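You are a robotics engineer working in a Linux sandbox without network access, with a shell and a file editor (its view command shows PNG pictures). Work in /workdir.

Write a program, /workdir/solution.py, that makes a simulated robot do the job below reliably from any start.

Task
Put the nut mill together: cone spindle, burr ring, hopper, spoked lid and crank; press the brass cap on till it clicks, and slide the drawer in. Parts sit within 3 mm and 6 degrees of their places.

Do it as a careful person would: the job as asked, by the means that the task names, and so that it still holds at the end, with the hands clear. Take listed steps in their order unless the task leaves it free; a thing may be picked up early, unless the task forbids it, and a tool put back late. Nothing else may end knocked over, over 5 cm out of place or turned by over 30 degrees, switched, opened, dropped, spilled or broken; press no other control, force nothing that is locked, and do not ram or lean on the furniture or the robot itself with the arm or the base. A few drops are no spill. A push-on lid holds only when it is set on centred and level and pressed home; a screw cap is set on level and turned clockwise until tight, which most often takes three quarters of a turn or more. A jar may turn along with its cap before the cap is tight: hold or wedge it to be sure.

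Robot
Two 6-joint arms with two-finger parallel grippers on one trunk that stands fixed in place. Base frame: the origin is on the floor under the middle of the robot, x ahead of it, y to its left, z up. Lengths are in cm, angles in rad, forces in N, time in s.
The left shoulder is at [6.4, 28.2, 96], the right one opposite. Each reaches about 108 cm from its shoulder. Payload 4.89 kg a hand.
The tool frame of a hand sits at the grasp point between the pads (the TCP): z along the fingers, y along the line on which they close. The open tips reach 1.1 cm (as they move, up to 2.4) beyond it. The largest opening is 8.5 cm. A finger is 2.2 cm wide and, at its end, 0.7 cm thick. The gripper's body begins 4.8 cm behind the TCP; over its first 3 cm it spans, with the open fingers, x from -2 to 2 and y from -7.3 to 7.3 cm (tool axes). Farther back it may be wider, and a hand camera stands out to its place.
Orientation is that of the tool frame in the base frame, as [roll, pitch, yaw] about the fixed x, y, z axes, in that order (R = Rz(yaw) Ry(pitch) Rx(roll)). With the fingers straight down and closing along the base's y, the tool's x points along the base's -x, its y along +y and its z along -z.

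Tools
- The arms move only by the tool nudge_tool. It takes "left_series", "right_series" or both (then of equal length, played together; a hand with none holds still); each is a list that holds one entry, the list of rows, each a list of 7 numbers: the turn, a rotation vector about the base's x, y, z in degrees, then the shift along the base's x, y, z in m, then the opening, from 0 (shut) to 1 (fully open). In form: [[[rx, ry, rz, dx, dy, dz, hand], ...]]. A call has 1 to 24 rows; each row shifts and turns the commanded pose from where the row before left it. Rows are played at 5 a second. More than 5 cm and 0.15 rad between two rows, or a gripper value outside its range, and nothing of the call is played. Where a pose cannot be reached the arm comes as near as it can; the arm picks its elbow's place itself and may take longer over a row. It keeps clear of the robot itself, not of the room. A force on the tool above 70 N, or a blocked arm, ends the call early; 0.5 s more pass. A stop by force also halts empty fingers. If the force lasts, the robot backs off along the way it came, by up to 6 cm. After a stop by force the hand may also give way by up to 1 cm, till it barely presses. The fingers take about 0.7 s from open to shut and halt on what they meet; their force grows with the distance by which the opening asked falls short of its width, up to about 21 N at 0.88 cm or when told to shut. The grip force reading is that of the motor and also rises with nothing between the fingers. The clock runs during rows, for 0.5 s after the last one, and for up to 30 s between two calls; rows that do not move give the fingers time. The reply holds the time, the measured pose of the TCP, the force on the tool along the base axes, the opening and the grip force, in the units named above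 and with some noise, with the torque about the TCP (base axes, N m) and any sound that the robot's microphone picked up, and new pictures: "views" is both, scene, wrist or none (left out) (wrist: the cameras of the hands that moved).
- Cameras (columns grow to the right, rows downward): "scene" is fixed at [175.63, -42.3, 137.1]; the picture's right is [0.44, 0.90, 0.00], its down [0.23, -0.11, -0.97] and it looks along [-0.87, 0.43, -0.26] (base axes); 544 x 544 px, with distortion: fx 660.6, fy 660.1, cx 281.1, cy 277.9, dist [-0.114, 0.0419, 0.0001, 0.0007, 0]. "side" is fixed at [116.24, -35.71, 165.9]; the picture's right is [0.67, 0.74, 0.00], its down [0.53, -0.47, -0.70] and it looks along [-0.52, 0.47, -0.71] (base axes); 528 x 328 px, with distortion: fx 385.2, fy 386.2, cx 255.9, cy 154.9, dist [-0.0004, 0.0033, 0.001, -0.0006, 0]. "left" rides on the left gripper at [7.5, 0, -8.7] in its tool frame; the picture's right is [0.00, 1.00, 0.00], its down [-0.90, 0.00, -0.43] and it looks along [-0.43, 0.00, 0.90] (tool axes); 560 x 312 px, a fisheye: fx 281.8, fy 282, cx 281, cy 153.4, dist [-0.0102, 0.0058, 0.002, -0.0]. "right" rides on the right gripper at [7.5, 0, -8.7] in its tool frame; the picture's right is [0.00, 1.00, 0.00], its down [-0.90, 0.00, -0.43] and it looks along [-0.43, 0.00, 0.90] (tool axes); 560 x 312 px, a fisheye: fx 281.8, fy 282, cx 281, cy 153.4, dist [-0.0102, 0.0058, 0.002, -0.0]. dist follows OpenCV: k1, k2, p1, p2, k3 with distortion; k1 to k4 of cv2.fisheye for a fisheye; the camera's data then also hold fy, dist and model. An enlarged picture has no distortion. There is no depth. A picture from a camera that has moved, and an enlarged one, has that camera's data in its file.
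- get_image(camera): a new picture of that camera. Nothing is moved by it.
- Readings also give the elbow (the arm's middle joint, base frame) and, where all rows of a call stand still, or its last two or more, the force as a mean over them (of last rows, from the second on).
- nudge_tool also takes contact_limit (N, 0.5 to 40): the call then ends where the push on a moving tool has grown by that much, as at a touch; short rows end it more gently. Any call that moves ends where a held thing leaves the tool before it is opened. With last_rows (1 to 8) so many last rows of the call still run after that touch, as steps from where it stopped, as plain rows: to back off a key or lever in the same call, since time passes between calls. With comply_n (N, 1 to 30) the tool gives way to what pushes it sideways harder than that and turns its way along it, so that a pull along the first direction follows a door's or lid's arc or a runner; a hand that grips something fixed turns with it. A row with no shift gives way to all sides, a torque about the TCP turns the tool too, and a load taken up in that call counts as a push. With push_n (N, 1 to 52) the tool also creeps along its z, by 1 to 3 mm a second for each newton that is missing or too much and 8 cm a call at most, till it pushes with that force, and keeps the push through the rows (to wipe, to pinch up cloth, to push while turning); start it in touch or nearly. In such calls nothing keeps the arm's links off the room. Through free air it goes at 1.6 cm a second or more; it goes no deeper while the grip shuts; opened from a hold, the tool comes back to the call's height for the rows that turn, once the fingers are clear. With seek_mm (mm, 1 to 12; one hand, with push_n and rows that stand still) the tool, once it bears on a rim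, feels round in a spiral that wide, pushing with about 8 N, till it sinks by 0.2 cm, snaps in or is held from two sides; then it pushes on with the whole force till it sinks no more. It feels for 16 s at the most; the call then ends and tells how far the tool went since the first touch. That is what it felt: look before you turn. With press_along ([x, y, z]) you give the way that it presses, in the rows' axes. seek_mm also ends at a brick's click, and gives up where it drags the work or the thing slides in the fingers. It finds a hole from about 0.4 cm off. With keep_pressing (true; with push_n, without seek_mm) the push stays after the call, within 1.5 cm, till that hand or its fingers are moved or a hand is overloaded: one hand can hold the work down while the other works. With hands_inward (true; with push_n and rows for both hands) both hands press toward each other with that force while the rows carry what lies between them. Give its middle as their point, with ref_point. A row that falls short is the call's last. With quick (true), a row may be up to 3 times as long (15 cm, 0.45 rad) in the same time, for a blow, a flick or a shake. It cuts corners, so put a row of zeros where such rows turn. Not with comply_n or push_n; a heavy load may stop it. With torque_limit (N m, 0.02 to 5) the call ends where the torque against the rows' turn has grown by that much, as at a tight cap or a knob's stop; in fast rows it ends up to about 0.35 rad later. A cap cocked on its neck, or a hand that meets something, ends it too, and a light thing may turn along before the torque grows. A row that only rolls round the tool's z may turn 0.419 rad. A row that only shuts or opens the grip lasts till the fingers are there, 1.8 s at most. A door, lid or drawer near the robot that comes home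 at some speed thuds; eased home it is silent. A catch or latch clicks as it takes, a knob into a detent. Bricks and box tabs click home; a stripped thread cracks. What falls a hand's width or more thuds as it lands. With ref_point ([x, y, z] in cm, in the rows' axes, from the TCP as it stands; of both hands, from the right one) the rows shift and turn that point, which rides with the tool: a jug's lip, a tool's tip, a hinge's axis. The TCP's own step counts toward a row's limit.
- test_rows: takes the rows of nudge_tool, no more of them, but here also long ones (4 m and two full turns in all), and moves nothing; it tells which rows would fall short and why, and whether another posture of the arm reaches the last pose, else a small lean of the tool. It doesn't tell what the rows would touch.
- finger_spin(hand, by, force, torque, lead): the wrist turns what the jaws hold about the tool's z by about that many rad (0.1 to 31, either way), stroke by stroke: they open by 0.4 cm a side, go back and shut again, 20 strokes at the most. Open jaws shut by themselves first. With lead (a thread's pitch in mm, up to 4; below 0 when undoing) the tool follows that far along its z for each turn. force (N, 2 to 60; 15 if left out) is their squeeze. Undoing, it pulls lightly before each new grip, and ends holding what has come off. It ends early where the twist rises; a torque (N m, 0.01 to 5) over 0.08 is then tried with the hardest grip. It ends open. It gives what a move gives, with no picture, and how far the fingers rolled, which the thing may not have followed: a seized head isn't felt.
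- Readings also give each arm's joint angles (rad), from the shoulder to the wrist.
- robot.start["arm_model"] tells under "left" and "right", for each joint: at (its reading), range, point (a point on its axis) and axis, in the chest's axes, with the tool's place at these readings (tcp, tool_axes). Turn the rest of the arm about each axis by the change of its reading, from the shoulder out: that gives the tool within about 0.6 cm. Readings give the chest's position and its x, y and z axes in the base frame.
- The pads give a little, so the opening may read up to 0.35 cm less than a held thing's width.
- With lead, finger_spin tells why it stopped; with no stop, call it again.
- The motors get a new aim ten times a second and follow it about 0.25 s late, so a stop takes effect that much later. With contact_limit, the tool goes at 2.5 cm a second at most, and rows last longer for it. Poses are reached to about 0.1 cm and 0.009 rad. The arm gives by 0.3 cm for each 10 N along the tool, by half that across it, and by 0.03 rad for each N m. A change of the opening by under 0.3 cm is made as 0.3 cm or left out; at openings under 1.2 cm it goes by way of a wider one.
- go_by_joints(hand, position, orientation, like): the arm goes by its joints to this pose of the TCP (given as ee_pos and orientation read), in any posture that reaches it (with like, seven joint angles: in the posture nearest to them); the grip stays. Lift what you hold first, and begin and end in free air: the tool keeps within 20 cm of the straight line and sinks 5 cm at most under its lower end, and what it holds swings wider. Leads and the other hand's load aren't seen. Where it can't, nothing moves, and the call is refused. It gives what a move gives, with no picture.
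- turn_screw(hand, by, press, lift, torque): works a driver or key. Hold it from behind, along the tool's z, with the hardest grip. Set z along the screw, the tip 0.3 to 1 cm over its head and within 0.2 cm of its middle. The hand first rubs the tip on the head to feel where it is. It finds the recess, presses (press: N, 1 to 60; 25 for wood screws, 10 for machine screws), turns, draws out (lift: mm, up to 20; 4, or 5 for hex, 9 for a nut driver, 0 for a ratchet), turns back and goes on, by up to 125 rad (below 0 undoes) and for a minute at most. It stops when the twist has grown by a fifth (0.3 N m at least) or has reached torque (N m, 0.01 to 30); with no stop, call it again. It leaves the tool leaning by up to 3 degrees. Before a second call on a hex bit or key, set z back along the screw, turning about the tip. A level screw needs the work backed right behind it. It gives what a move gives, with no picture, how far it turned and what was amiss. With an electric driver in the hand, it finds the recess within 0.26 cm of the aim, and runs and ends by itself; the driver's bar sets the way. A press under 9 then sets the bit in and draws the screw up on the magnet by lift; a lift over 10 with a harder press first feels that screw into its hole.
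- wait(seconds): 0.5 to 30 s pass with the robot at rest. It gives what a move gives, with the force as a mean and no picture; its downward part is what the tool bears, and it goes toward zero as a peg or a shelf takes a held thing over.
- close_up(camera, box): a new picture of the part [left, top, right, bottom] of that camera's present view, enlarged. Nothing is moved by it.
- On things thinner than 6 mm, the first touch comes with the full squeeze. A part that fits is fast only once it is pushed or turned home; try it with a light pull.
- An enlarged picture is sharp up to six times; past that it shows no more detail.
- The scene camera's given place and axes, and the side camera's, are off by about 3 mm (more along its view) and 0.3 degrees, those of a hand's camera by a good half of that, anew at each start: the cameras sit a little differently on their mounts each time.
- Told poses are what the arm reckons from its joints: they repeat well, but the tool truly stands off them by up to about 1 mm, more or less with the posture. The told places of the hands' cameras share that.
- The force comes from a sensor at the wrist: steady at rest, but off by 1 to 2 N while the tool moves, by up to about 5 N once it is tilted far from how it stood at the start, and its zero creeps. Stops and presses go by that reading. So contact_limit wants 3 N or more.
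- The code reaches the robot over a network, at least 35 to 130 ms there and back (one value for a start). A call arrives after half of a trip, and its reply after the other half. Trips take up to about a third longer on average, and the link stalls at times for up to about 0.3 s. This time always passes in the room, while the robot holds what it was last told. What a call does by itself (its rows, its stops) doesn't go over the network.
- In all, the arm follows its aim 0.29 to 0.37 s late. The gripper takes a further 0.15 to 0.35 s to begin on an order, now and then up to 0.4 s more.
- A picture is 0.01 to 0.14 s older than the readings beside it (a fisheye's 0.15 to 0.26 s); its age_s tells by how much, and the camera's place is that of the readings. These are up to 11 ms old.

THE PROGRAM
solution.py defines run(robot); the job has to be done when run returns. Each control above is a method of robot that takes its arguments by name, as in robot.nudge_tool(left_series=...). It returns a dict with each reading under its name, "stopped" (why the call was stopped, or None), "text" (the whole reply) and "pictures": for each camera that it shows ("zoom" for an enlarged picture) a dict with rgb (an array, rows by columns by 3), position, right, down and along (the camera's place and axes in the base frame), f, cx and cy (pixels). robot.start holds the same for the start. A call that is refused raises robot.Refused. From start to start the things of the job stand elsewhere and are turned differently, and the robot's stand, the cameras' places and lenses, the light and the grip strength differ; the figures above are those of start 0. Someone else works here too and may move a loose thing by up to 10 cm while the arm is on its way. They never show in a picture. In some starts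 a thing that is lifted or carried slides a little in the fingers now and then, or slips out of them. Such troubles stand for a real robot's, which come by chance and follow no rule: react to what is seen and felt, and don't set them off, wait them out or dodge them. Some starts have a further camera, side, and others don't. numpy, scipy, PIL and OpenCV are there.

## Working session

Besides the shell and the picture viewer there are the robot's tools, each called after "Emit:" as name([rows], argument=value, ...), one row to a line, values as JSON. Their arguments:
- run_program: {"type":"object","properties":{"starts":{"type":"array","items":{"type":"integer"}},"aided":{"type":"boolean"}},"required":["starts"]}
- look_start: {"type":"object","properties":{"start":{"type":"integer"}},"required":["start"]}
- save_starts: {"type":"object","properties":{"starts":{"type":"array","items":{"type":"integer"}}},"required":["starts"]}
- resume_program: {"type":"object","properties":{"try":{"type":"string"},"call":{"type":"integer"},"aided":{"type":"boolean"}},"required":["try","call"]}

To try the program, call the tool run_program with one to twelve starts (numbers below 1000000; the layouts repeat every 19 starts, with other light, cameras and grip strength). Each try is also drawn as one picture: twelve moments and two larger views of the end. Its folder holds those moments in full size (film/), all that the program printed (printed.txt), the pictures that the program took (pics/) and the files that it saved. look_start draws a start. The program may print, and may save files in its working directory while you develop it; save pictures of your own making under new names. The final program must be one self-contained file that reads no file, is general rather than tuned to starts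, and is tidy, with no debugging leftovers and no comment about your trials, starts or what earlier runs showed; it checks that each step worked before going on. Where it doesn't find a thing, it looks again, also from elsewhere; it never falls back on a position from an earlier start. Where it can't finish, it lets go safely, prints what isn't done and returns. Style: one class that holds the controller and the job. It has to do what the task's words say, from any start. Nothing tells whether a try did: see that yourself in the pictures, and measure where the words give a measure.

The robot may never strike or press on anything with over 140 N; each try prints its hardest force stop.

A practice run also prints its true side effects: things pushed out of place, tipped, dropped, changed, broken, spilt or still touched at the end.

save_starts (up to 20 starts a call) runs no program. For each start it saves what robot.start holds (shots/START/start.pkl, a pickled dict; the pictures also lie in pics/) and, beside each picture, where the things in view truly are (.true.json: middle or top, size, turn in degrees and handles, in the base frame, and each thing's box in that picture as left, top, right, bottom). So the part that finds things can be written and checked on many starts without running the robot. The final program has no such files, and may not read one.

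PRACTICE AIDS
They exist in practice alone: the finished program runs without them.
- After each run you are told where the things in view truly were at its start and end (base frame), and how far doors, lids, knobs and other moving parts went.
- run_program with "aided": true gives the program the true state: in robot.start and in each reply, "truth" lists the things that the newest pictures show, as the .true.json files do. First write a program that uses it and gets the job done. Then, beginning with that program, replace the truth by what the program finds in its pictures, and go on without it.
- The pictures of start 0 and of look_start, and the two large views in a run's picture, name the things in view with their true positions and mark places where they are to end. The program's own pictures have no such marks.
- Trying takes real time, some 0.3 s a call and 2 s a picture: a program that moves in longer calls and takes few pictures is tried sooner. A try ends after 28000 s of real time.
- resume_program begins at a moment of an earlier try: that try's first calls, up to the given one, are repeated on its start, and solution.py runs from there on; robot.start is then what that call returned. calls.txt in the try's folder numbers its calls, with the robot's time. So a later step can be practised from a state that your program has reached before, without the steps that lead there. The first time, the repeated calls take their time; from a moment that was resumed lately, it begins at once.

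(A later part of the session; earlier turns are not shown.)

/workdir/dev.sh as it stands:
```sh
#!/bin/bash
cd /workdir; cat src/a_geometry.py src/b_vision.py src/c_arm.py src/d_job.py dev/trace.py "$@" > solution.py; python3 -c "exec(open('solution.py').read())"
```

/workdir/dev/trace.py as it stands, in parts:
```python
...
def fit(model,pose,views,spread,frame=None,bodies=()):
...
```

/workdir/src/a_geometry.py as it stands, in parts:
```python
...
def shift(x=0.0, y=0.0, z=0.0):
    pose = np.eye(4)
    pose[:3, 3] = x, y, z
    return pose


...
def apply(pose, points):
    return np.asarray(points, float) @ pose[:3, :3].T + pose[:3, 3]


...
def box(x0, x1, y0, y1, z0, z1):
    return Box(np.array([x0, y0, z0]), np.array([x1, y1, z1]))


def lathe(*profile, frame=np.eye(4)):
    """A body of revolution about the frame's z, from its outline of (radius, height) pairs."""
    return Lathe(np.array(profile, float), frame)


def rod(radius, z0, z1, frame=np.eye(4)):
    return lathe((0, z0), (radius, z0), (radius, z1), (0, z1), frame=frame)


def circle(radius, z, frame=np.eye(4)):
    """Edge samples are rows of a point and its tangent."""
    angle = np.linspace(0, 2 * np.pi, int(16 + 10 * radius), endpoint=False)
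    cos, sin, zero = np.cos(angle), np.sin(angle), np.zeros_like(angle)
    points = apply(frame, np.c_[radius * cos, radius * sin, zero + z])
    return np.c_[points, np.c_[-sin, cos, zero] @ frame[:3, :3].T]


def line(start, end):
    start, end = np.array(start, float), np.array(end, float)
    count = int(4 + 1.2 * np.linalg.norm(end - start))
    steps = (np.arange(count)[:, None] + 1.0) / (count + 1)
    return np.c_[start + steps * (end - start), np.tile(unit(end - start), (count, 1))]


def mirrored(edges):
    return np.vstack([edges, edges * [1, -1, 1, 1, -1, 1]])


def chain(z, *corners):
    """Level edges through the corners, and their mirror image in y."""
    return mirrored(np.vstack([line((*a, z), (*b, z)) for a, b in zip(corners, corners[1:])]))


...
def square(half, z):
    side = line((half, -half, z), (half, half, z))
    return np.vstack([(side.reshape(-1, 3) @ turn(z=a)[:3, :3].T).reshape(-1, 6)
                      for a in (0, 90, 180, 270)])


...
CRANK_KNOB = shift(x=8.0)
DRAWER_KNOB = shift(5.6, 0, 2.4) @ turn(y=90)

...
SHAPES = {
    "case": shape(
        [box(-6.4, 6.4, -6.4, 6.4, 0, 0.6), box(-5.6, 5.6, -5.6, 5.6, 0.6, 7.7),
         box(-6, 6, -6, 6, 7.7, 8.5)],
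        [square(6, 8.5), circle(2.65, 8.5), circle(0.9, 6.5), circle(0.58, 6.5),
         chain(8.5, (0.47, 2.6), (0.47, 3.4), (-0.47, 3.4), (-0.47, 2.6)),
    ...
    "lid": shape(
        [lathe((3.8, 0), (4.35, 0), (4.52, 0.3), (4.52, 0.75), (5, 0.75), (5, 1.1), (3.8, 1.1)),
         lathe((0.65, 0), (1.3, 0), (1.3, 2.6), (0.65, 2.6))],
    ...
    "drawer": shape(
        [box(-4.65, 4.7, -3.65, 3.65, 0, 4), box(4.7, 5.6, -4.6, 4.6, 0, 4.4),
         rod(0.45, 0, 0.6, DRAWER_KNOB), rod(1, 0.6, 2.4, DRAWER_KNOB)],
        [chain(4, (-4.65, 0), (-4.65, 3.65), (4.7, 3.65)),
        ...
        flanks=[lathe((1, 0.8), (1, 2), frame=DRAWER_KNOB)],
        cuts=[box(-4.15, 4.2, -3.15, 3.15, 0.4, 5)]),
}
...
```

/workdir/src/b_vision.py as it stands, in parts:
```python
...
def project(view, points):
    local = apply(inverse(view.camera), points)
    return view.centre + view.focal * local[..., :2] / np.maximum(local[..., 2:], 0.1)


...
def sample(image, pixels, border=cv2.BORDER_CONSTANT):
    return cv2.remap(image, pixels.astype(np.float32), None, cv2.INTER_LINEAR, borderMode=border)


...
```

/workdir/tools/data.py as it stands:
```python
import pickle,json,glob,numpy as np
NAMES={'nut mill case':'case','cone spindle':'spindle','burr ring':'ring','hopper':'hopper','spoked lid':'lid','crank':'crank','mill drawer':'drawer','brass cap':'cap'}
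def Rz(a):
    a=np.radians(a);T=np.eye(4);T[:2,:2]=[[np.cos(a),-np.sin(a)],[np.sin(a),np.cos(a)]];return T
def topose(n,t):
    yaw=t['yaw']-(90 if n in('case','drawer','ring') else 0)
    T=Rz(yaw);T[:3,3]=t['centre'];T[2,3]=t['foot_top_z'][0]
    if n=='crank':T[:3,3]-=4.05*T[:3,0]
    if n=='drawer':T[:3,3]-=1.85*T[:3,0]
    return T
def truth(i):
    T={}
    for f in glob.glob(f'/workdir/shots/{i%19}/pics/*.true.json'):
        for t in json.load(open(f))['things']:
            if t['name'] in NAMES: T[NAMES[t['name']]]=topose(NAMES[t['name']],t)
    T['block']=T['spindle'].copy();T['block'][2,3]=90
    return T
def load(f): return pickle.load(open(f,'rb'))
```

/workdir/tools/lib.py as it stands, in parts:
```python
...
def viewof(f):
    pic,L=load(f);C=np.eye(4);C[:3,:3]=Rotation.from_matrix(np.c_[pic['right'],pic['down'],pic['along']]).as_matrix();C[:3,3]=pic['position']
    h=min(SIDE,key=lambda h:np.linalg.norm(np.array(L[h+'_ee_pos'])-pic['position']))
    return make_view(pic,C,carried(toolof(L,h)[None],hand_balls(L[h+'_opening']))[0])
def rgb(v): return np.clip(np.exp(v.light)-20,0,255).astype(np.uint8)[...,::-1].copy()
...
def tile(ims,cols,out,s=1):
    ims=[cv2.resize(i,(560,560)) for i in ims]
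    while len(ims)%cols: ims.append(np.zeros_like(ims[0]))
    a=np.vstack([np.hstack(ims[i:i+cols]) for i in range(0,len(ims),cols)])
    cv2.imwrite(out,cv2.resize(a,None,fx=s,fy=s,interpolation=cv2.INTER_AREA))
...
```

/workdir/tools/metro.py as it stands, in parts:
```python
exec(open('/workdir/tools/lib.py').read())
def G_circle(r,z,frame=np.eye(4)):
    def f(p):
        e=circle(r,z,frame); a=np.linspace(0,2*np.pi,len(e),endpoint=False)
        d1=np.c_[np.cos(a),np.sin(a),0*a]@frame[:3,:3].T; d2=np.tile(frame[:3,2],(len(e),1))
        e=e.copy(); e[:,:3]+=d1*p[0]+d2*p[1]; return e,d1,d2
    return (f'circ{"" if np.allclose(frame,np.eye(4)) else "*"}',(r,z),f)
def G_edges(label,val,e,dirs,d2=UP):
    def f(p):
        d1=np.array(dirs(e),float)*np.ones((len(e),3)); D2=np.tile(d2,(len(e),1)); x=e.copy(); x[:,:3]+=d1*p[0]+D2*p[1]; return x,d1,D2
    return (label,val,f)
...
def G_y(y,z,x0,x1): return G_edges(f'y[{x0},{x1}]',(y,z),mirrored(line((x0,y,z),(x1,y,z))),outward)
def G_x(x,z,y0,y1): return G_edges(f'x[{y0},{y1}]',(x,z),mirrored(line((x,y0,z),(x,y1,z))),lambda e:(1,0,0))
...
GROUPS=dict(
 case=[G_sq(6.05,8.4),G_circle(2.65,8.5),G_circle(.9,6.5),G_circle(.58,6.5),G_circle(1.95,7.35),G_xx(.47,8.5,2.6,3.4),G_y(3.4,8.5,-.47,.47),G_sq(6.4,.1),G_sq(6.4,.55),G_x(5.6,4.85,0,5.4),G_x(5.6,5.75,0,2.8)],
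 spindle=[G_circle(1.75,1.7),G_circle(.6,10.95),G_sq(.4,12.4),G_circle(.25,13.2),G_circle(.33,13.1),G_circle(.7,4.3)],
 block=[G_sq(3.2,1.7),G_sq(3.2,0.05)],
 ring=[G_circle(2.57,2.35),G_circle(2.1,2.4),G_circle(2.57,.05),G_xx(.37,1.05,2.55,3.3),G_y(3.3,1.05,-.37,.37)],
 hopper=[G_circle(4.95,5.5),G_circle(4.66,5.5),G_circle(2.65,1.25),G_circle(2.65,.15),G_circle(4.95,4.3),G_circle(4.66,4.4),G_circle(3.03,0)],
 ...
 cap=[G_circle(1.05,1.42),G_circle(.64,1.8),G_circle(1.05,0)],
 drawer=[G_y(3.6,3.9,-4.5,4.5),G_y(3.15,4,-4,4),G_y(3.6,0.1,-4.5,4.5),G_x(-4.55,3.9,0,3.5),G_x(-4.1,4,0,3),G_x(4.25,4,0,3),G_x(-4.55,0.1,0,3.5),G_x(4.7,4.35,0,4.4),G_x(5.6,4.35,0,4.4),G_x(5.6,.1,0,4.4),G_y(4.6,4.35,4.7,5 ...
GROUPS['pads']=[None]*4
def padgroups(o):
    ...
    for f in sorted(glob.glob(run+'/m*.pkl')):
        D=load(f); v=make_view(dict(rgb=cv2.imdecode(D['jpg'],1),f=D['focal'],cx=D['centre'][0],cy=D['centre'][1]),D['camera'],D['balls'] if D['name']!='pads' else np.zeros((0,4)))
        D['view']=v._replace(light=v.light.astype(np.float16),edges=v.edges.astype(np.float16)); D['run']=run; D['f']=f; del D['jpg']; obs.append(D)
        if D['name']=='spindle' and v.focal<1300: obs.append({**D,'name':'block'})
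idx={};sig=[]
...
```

View /tmp/m_drawer.png

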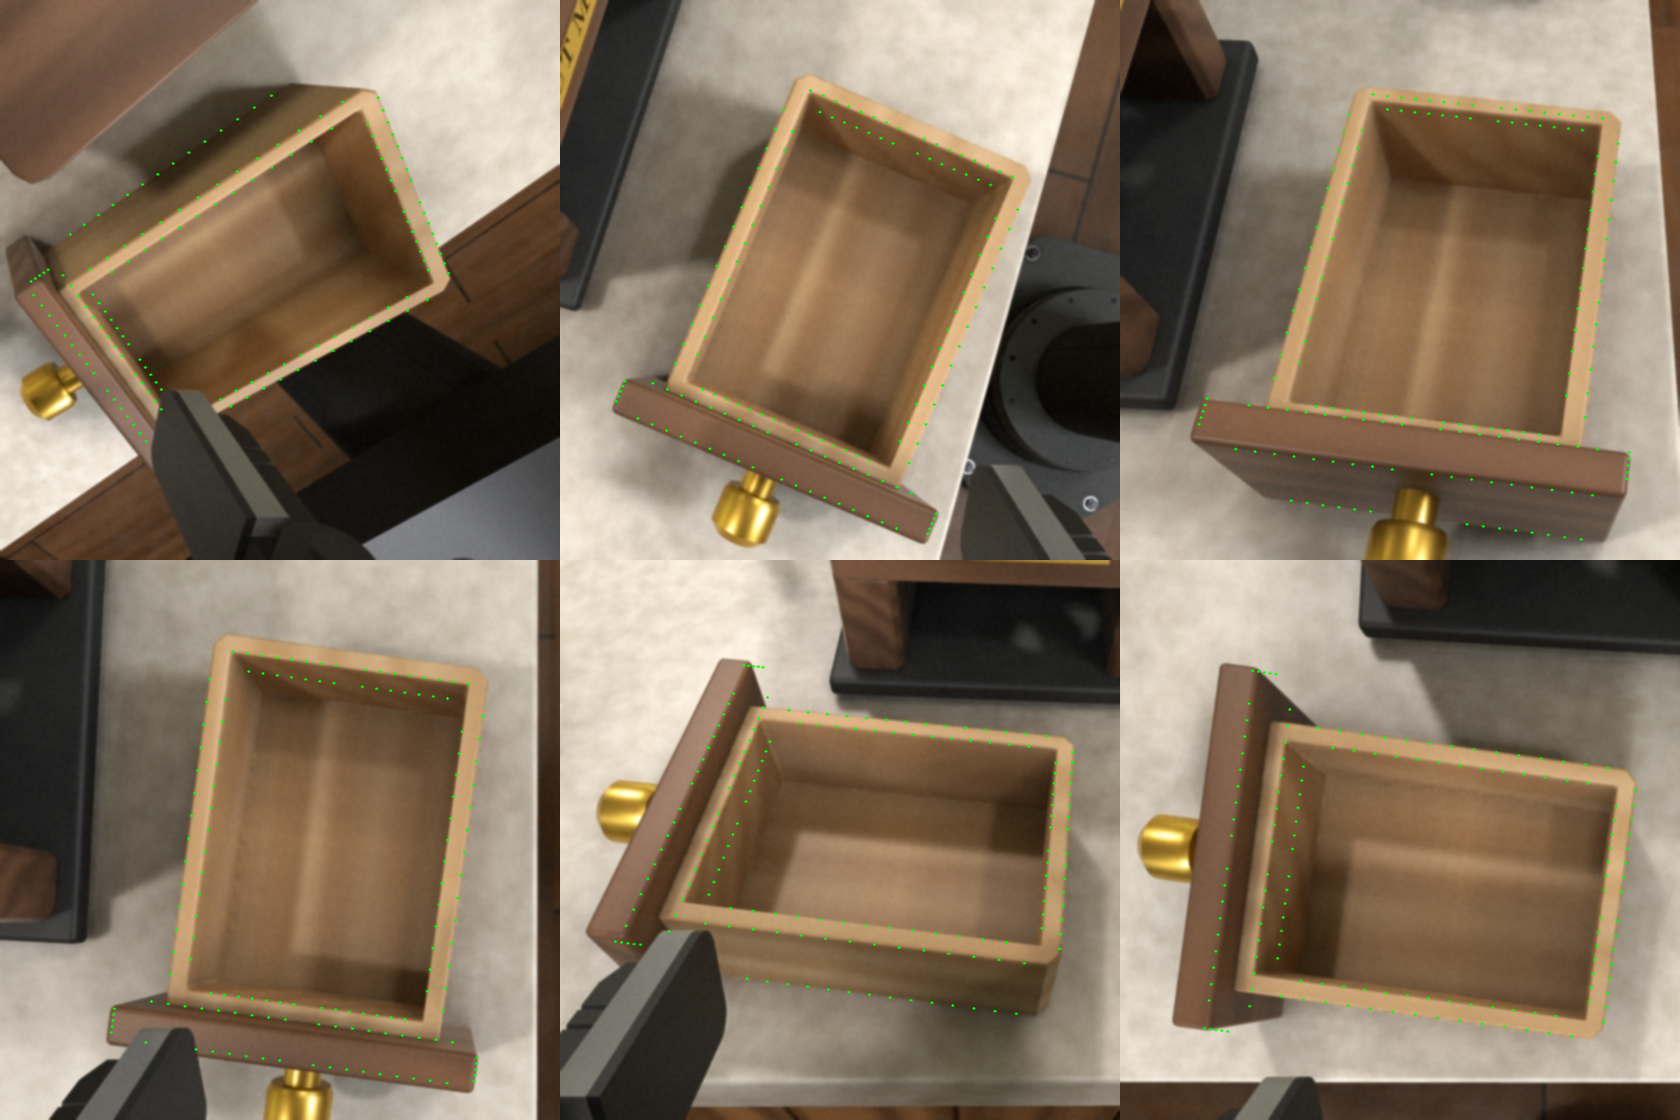

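View /tmp/m_spindle.png

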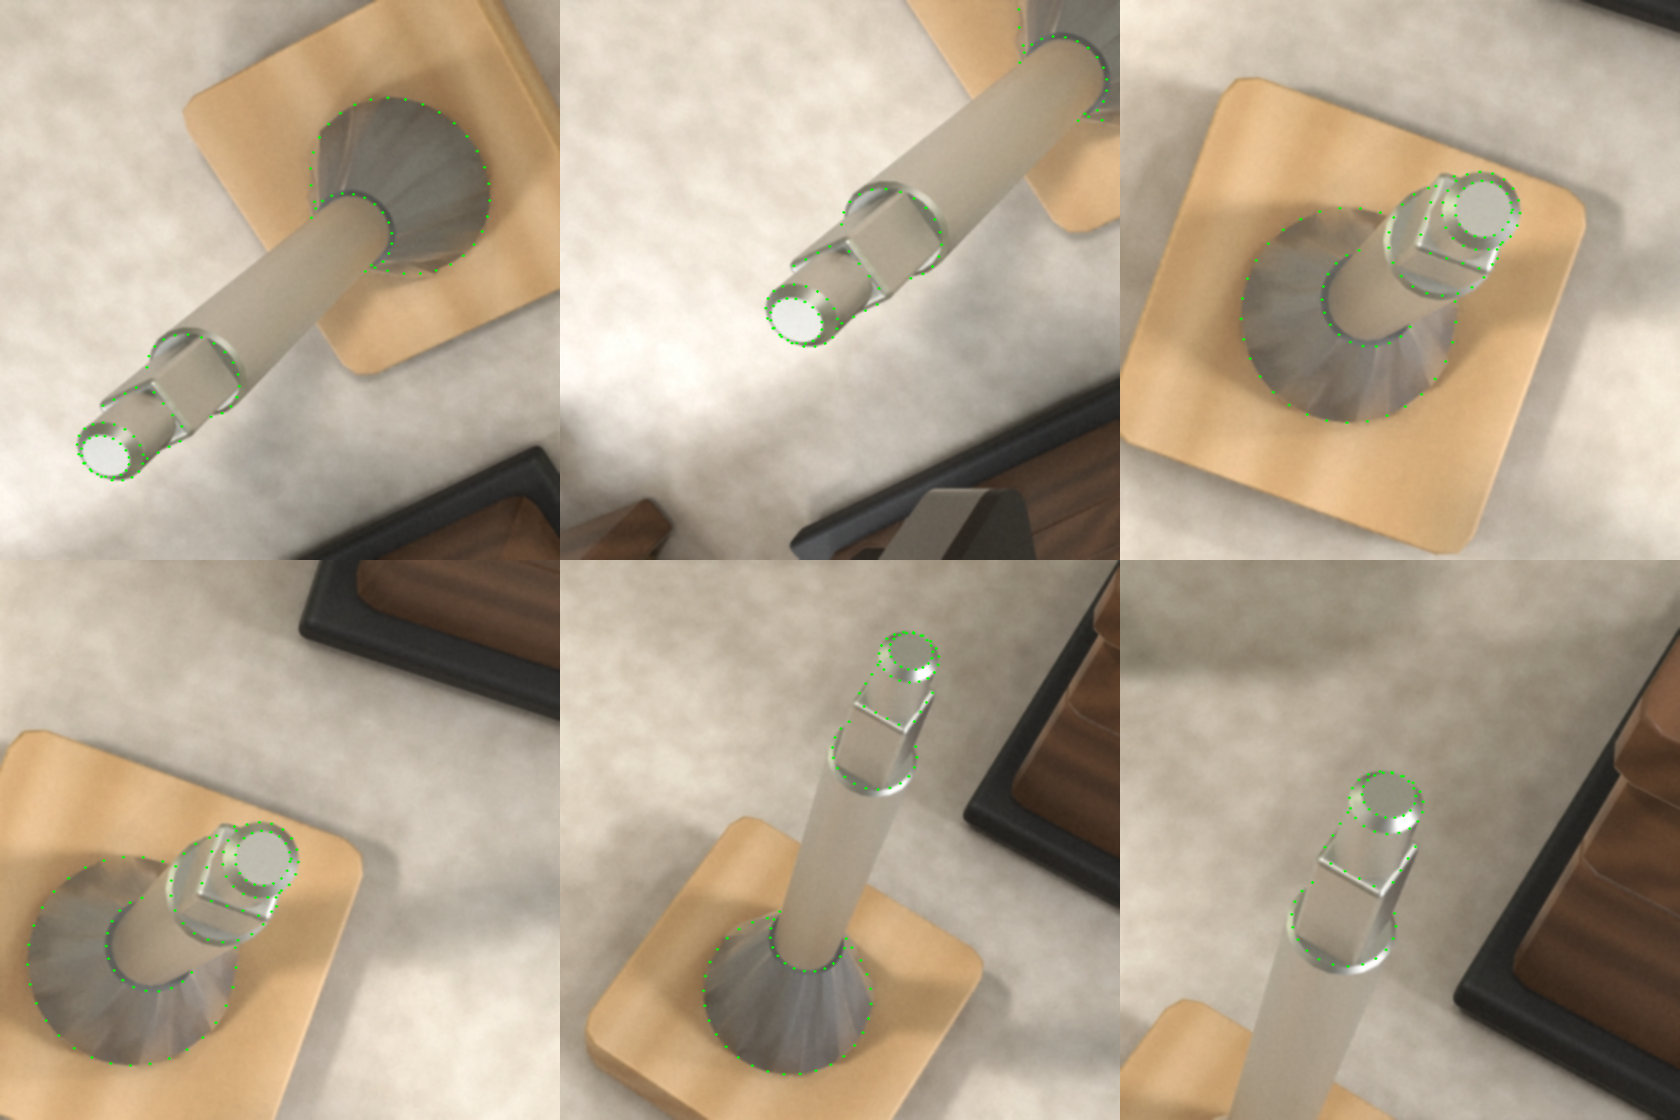

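View /tmp/m_pads.png

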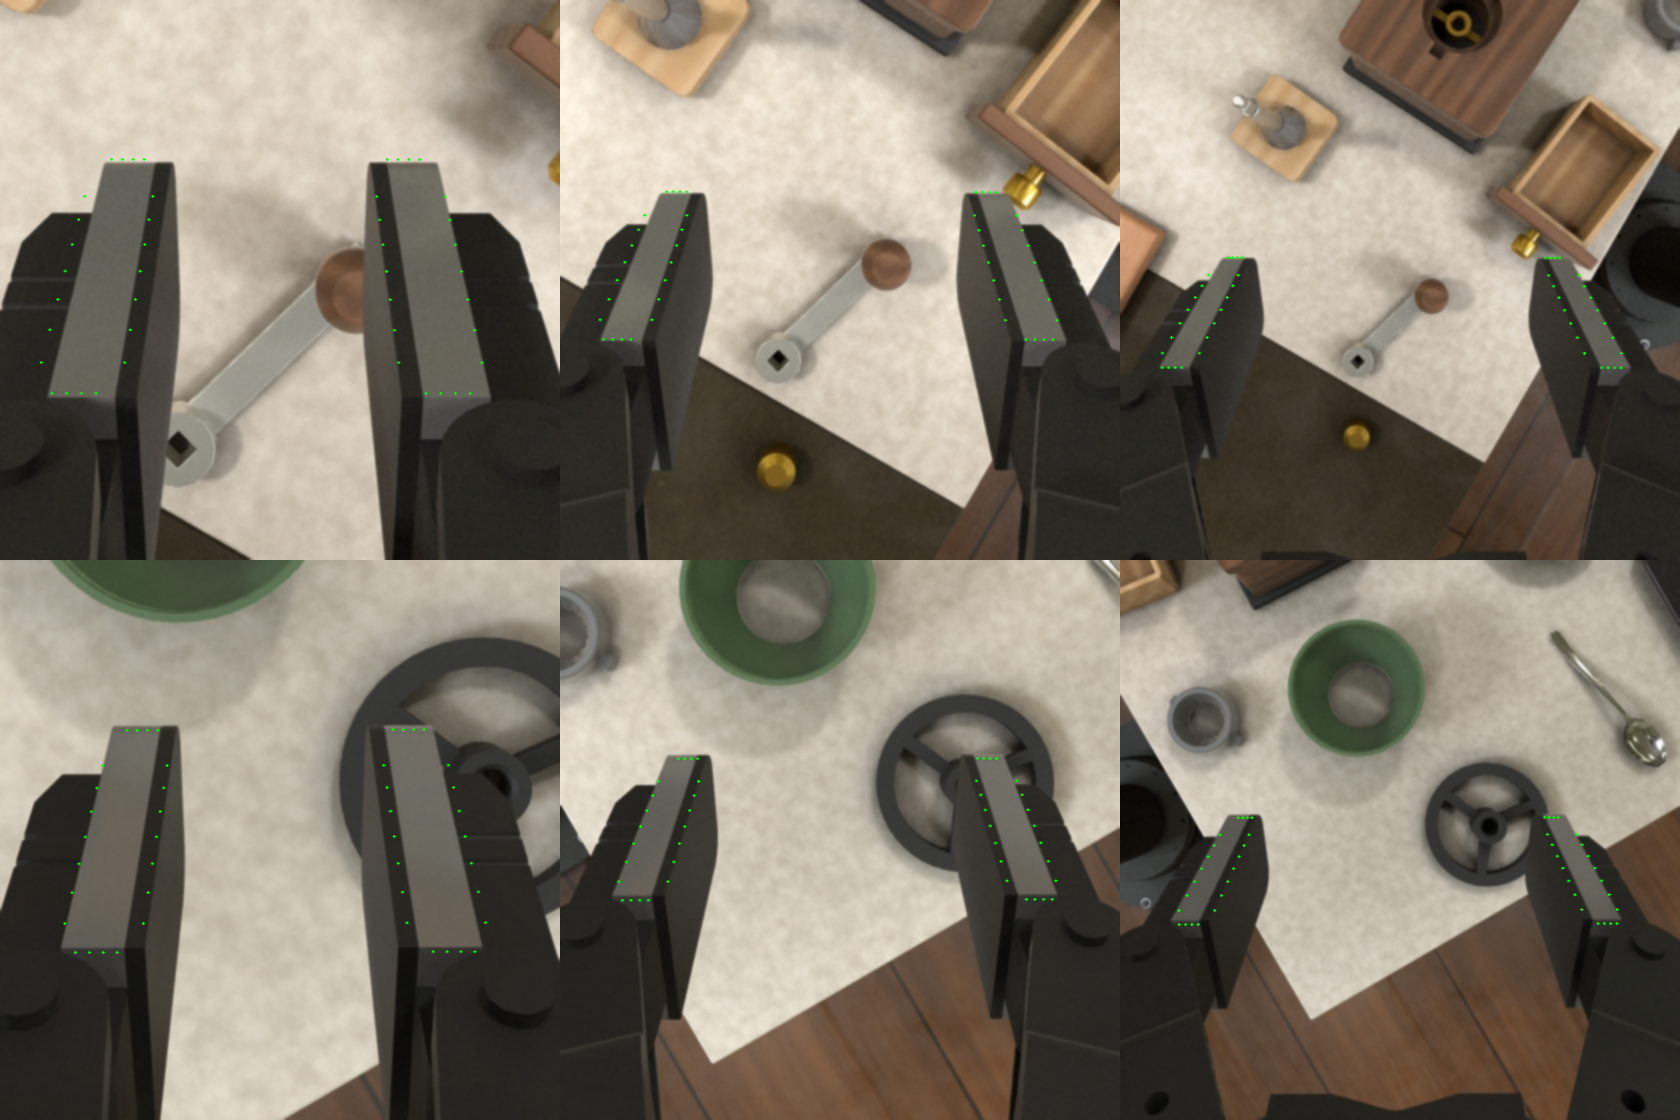

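```bash
cd /workdir && python3 - <<'EOF'
p='src/a_geometry.py'; s=open(p).read()
s=s.replace("[box(-4.65, 4.7, -3.65, 3.65, 0, 4), box(4.7, 5.6, -4.6, 4.6, 0, 4.4),","[box(-4.7, 5.5, -3.6, 3.6, 0, 4), box(5.5, 6.3, -4.6, 4.6, 0, 4.4),")
s=s.replace("cuts=[box(-4.15, 4.2, -3.15, 3.15, 0.4, 5)]","cuts=[box(-4.25, 5.05, -3.15, 3.15, 0.4, 5)]")
s=s.replace("DRAWER_KNOB = shift(5.6, 0, 2.4)","DRAWER_KNOB = shift(6.3, 0, 2.2)")
s=s.replace("rod(0.45, 0, 0.6, DRAWER_KNOB), rod(1, 0.6, 2.4, DRAWER_KNOB)]","rod(0.4, 0, 0.8, DRAWER_KNOB), rod(0.9, 0.8, 2.1, DRAWER_KNOB)]")
s=s.replace("[lathe((3.8, 0), (4.35, 0), (4.52, 0.3), (4.52, 0.75), (5, 0.75), (5, 1.1), (3.8, 1.1)),","[lathe((4, 0), (4.35, 0), (4.52, 0.3), (4.52, 0.75), (5, 0.75), (5, 1.1), (4, 1.1)),")
open(p,'w').write(s)
p='tools/metro.py'; s=open(p).read()
a=s.index(" drawer=[G_y(3.6"); b=s.index("GROUPS['pads']")
s=s[:a]+" drawer=[G_y(3.6,3.9,-4.3,5.2),G_y(3.15,4,-4,4.8),G_y(3.6,0.1,-4.3,5.2),G_x(-4.7,3.9,0,3.3),G_x(-4.25,4,0,3),G_x(5.05,4,0,3),G_x(-4.7,0.1,0,3.3),G_x(5.5,4.35,0,4.4),G_x(6.3,4.35,0,4.4),G_x(6.3,.1,0,4.4),G_y(4.6,4.35,5.55,6.25),G_circle(.9,.9,DRAWER_KNOB),G_circle(.6,2.1,DRAWER_KNOB),G_y(3.15,.45,-4,4.8),G_x(-4.25,.45,0,3)])\n"+"GROUPS['case']+=[G_x(4.8,.7,4.0,5.3),G_edges('slot',(3.75,4.6),mirrored(line((4.6,3.75,.9),(4.6,3.75,3.5))),lambda e:np.c_[0*e[:,1],np.sign(e[:,1]),0*e[:,1]],np.array([1.,0,0]))]\nGROUPS={n:GROUPS[n] for n in ('drawer','case','lid')}\n"+s[b:]
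s=s.replace("        D=load(f); v=","        D=load(f)\n        if D['name'] not in GROUPS or D['name']=='pads': continue\n        v=")
open(p,'w').write(s)
EOF
python3 tools/metro.py runs/011_start32 runs/011_start51 2>&1 | head -60
```

```text
drawer
   y[-4.3,5.2]   (3.6, 3.9) -> 3.563 3.514  sd [0.01 0.02] n 474 found 0.99 rms 0.017
   y[-4,4.8]     (3.15, 4) -> 3.095 3.513  sd [0.01 0.02] n 444 found 1.00 rms 0.015
   y[-4.3,5.2]   (3.6, 0.1) -> 3.573 0.075  sd [0.01 0.04] n 90 found 0.94 rms 0.013
   x[0,3.3]      (-4.7, 3.9) -> -4.508 3.677  sd [0.03 0.03] n 224 found 0.60 rms 0.012
   x[0,3]        (-4.25, 4) -> -4.078 3.847  sd [0.03 0.02] n 224 found 0.80 rms 0.023
   x[0,3]        (5.05, 4) -> 4.952 3.980  sd [0.03 0.02] n 223 found 0.82 rms 0.020
   x[0,3.3]      (-4.7, 0.1) -> -4.513 0.156  sd [0.04 0.1 ] n 22 found 1.00 rms 0.010
   x[0,4.4]      (5.5, 4.35) -> 5.272 4.380  sd [0.03 0.02] n 282 found 0.88 rms 0.016
   x[0,4.4]      (6.3, 4.35) -> 6.177 4.422  sd [0.03 0.02] n 281 found 0.81 rms 0.017
   x[0,4.4]      (6.3, 0.1) -> 6.244 0.113  sd [0.04 0.1 ] n 34 found 0.85 rms 0.007
   y[5.55,6.25]  (4.6, 4.35) -> 4.565 4.376  sd [0.01 0.03] n 121 found 0.98 rms 0.016
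   circ*         (0.9, 0.9) -> 0.901 0.752  sd [0.01 0.03] n 158 found 0.66 rms 0.026
   y[-4,4.8]     (3.15, 0.45) -> 3.097 0.507  sd [0.01 0.03] n 289 found 0.64 rms 0.020
   x[0,3]        (-4.25, 0.45) -> -4.173 0.262  sd [0.03 0.03] n 183 found 0.73 rms 0.024
case
   sq            (6.05, 8.4) -> 6.081 8.479  sd [0.01 0.03] n 2218 found 0.98 rms 0.018
   circ          (2.65, 8.5) -> 2.672 8.470  sd [0.   0.03] n 1344 found 0.94 rms 0.020
   circ          (0.9, 6.5) -> 0.910 6.417  sd [0.   0.03] n 800 found 0.99 rms 0.012
   circ          (0.58, 6.5) -> 0.545 6.435  sd [0.   0.03] n 672 found 0.93 rms 0.012
   circ          (1.95, 7.35) -> 1.997 7.273  sd [0.   0.03] n 1118 found 0.96 rms 0.020
   xx[2.6,3.4]   (0.47, 8.5) -> 0.479 8.470  sd [0.   0.03] n 507 found 0.98 rms 0.013
   y[-0.47,0.47] (3.4, 8.5) -> 3.411 8.473  sd [0.   0.03] n 311 found 0.98 rms 0.015
   sq            (6.4, 0.1) -> 6.337 0.120  sd [0.03 0.1 ] n 296 found 0.99 rms 0.011
   sq            (6.4, 0.55) -> 6.458 0.625  sd [0.01 0.03] n 382 found 0.97 rms 0.015
   x[0,5.4]      (5.6, 4.85) -> 5.772 4.793  sd [0.03 0.09] n 77 found 1.00 rms 0.009
   x[0,2.8]      (5.6, 5.75) -> 5.661 5.728  sd [0.03 0.09] n 56 found 0.64 rms 0.023
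   x[4.0,5.3]    (4.8, 0.7) -> 4.789 0.705  sd [0.03 0.1 ] n 40 found 0.38 rms 0.023
   slot          (3.75, 4.6) -> 3.738 4.607  sd [0.03 0.05] n 22 found 0.32 rms 0.025
lid
   circ          (5, 1.1) -> 4.995 1.088  sd [0.01 0.03] n 1056 found 0.98 rms 0.006
   circ          (4, 1.1) -> 3.991 1.093  sd [0.01 0.03] n 896 found 0.96 rms 0.008
   circ          (4, 0) -> 3.989 -0.000  sd [0.01 0.03] n 728 found 0.89 rms 0.008
   circ          (1.3, 2.6) -> 1.300 2.594  sd [0.   0.03] n 464 found 0.97 rms 0.006
   circ          (0.85, 2.6) -> 0.833 2.606  sd [0.   0.03] n 384 found 0.87 rms 0.006
   circ          (0.65, 2.4) -> 0.650 2.416  sd [0.   0.03] n 260 found 1.00 rms 0.003
   circ          (5, 0.75) -> 5.013 0.763  sd [0.01 0.03] n 306 found 0.98 rms 0.009
pads
start32 ('left',) [ 0.01 -0.01  0.29 -0.12  0.22  0.11]
start32 ('left', 'drawer') [-0.13  0.09 -0.01  0.01  0.01  0.07]
start32 ('left', 'case') [ 0.06 -0.06 -0.02 -0.02  0.01 -0.24]
start32 ('right',) [ 0.06 -0.04 -0.17  0.03  0.14  0.04]
start32 ('right', 'case') [-0.02 -0.16 -0.04  0.01  0.02 -0.01]
start32 ('right', 'lid') [-0.1  -0.12 -0.01  0.    0.01 -0.  ]
start51 ('left',) [-0.05  0.08  0.2  -0.09  0.16  0.38]
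start51 ('left', 'drawer') [-0.11 -0.05 -0.01 -0.   -0.06  0.05]
start51 ('left', 'case') [ 0.01 -0.11 -0.04 -0.03  0.02 -0.28]
start51 ('right',) [ 0.3  -0.03  0.15 -0.07 -0.06  0.01]
start51 ('right', 'case') [ 0.24 -0.03  0.02 -0.01  0.04  0.01]
start51 ('right', 'lid') [ 0.16 -0.14  0.01  0.    0.01  0.  ]
view noise [0.03 0.02 0.02 0.02 0.03 0.01]
Traceback (most recent call last):
  File "/workdir/tools/metro.py", line 101, in <module>
    tile(ims,3,f'/tmp/m_{n}.png')
    ~~~~^^^^^^^^^^^^^^^^^^^^^^^^^
  File "<string>", line 21, in tile
ValueError: need at least one array to concatenate
```

```bash
cd /workdir && python3 - <<'EOF'
p='src/a_geometry.py'; s=open(p).read()
s=s.replace("[box(-4.7, 5.5, -3.6, 3.6, 0, 4), box(5.5, 6.3, -4.6, 4.6, 0, 4.4),","[box(-4.7, 5.3, -3.58, 3.58, 0, 3.5), box(5.3, 6.2, -4.6, 4.6, 0, 4.4),")
s=s.replace("cuts=[box(-4.25, 5.05, -3.15, 3.15, 0.4, 5)]","cuts=[box(-4.2, 4.8, -3.1, 3.1, 0.5, 5)]")
s=s.replace("DRAWER_KNOB = shift(6.3, 0, 2.2)","DRAWER_KNOB = shift(6.2, 0, 2.2)")
open(p,'w').write(s)
p='tools/metro.py'; s=open(p).read()
a=s.index(" drawer=[G_y(3.6"); b=s.index("GROUPS['case']+=")
s=s[:a]+" drawer=[G_y(3.57,3.5,-4.3,5.2),G_y(3.1,3.5,-4,4.7),G_y(3.57,0.1,-4.3,5.2),G_x(-4.7,3.5,0,3.3),G_x(-4.2,3.5,0,3),G_x(4.8,3.5,0,3),G_x(-4.7,0.1,0,3.3),G_x(5.3,4.38,0,4.4),G_x(6.2,4.38,0,4.4),G_x(6.2,.1,0,4.4),G_y(4.57,4.38,5.35,6.15),G_circle(.9,.8,DRAWER_KNOB),G_circle(.6,2.1,DRAWER_KNOB),G_y(3.1,.5,-4,4.7),G_x(-4.2,.5,0,3)])\n"+s[b:]
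s=s.replace("('drawer','case','lid')","('drawer',)").replace("    tile(ims,3,","    if ims: tile(ims,3,")
open(p,'w').write(s)
EOF
python3 tools/metro.py runs/011_start32 runs/011_start51 2>&1 | head -60
```

```text
drawer
   y[-4.3,5.2]   (3.57, 3.5) -> 3.593 3.463  sd [0.01 0.02] n 474 found 0.99 rms 0.015
   y[-4,4.7]     (3.1, 3.5) -> 3.122 3.463  sd [0.01 0.02] n 444 found 1.00 rms 0.013
   y[-4.3,5.2]   (3.57, 0.1) -> 3.603 0.002  sd [0.01 0.04] n 90 found 0.98 rms 0.013
   x[0,3.3]      (-4.7, 3.5) -> -4.605 3.512  sd [0.04 0.02] n 224 found 1.00 rms 0.015
   x[0,3]        (-4.2, 3.5) -> -4.147 3.494  sd [0.03 0.02] n 224 found 1.00 rms 0.008
   x[0,3]        (4.8, 3.5) -> 4.688 3.532  sd [0.03 0.02] n 223 found 0.99 rms 0.008
   x[0,3.3]      (-4.7, 0.1) -> -4.654 0.112  sd [0.05 0.1 ] n 22 found 1.00 rms 0.011
   x[0,4.4]      (5.3, 4.38) -> 5.225 4.461  sd [0.03 0.02] n 281 found 0.95 rms 0.025
   x[0,4.4]      (6.2, 4.38) -> 6.171 4.397  sd [0.03 0.02] n 281 found 0.99 rms 0.015
   x[0,4.4]      (6.2, 0.1) -> 6.153 0.111  sd [0.04 0.1 ] n 34 found 0.85 rms 0.011
   y[5.35,6.15]  (4.57, 4.38) -> 4.603 4.350  sd [0.01 0.02] n 120 found 1.00 rms 0.014
   circ*         (0.9, 0.8) -> 0.778 0.822  sd [0.01 0.03] n 188 found 0.85 rms 0.029
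   y[-4,4.7]     (3.1, 0.5) -> 3.118 0.459  sd [0.01 0.03] n 289 found 0.61 rms 0.021
   x[0,3]        (-4.2, 0.5) -> -4.159 0.462  sd [0.04 0.03] n 184 found 0.93 rms 0.026
pads
start32 ('left',) [ 0.07  0.02  0.14  0.02  0.12 -0.11]
start32 ('left', 'drawer') [-0.06  0.09  0.06 -0.    0.04  0.33]
start51 ('left',) [ 0.01  0.1   0.04  0.11  0.1  -0.  ]
start51 ('left', 'drawer') [ 0.01 -0.06  0.04 -0.03 -0.06  0.48]
view noise [0.02 0.01 0.03 0.02 0.02 0.01]
```

View /tmp/m_case.png

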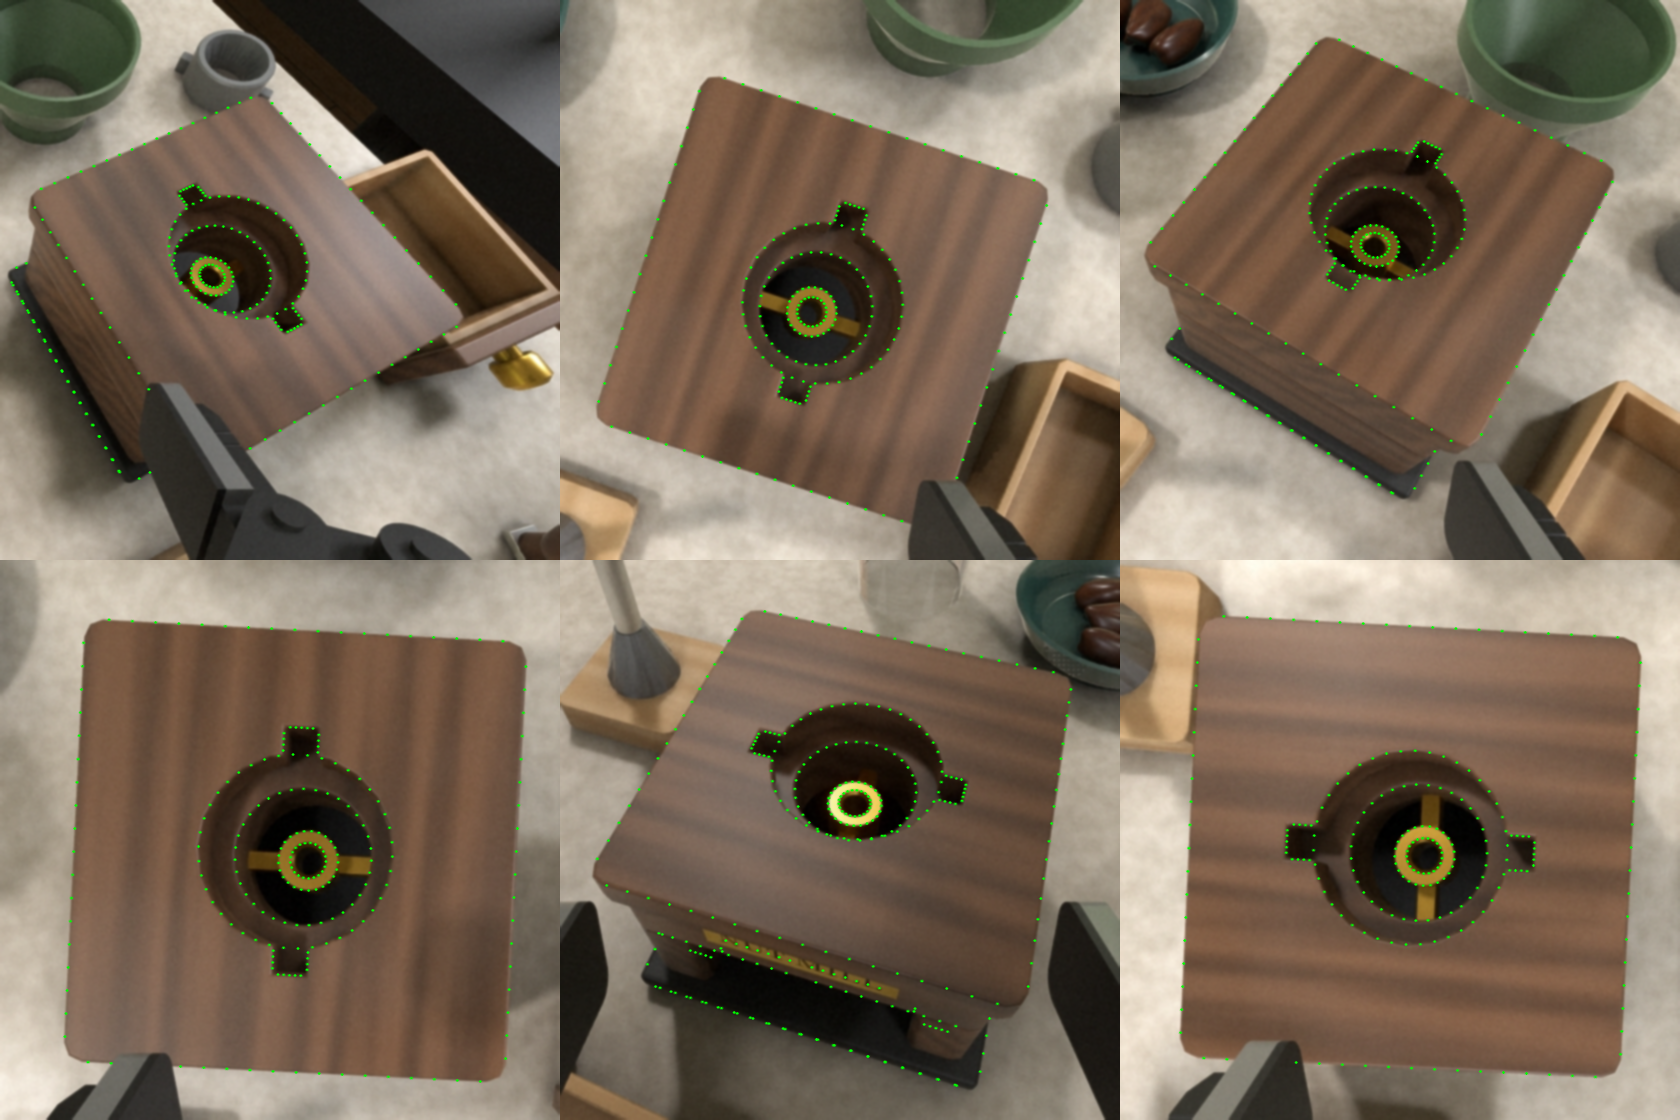

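```bash
cd /workdir && cat > /tmp/t6.py <<'EOF'
exec(open('/workdir/tools/lib.py').read())
m=SHAPES['case']._replace(edges=np.vstack([square(6.08,8.5),circle(2.67,8.5),square(6.44,.65),chain(8.5,(0.48,2.6),(0.48,3.41),(-0.48,3.41),(-0.48,2.6))]))
ims=[]
for f in ('runs/006_start13/slot.pkl','runs/003_start13/case_obl.pkl'):
    v=viewof(f); r=fit(m,truth(13)['case'],[v],(.3,.3,.2,.2,.2,1)); P=r.pose; print(r.support,P[:3,3])
    # rectify onto plane x=5.7
    for X in (5.7,):
        yy,zz=np.meshgrid(np.arange(-7,7,.0125),np.arange(9,-.5,-.0125)); pts=np.stack([0*yy+X,yy,zz],-1)
        im=sample(rgb(v),project(v,apply(P,pts))); im=(255*(im/255.)**.6).astype(np.uint8)
        for z in range(0,9): cv2.line(im,(0,int((9-z)*80)),(60,int((9-z)*80)),(0,255,0),1); cv2.putText(im,str(z),(62,int((9-z)*80)),0,.5,(0,255,0))
        for y in range(-6,7): cv2.line(im,(int((y+7)*80),740),(int((y+7)*80),760),(0,255,0),1)
        ims.append(im)
cv2.imwrite('/tmp/a.png',cv2.resize(np.hstack(ims),None,fx=.75,fy=.75,interpolation=cv2.INTER_AREA))
EOF
python3 /tmp/t6.py
```

```text
0.8189655172413793 [63.67  4.8  90.13]
0.9058823529411765 [64.01  4.74 89.98]
```

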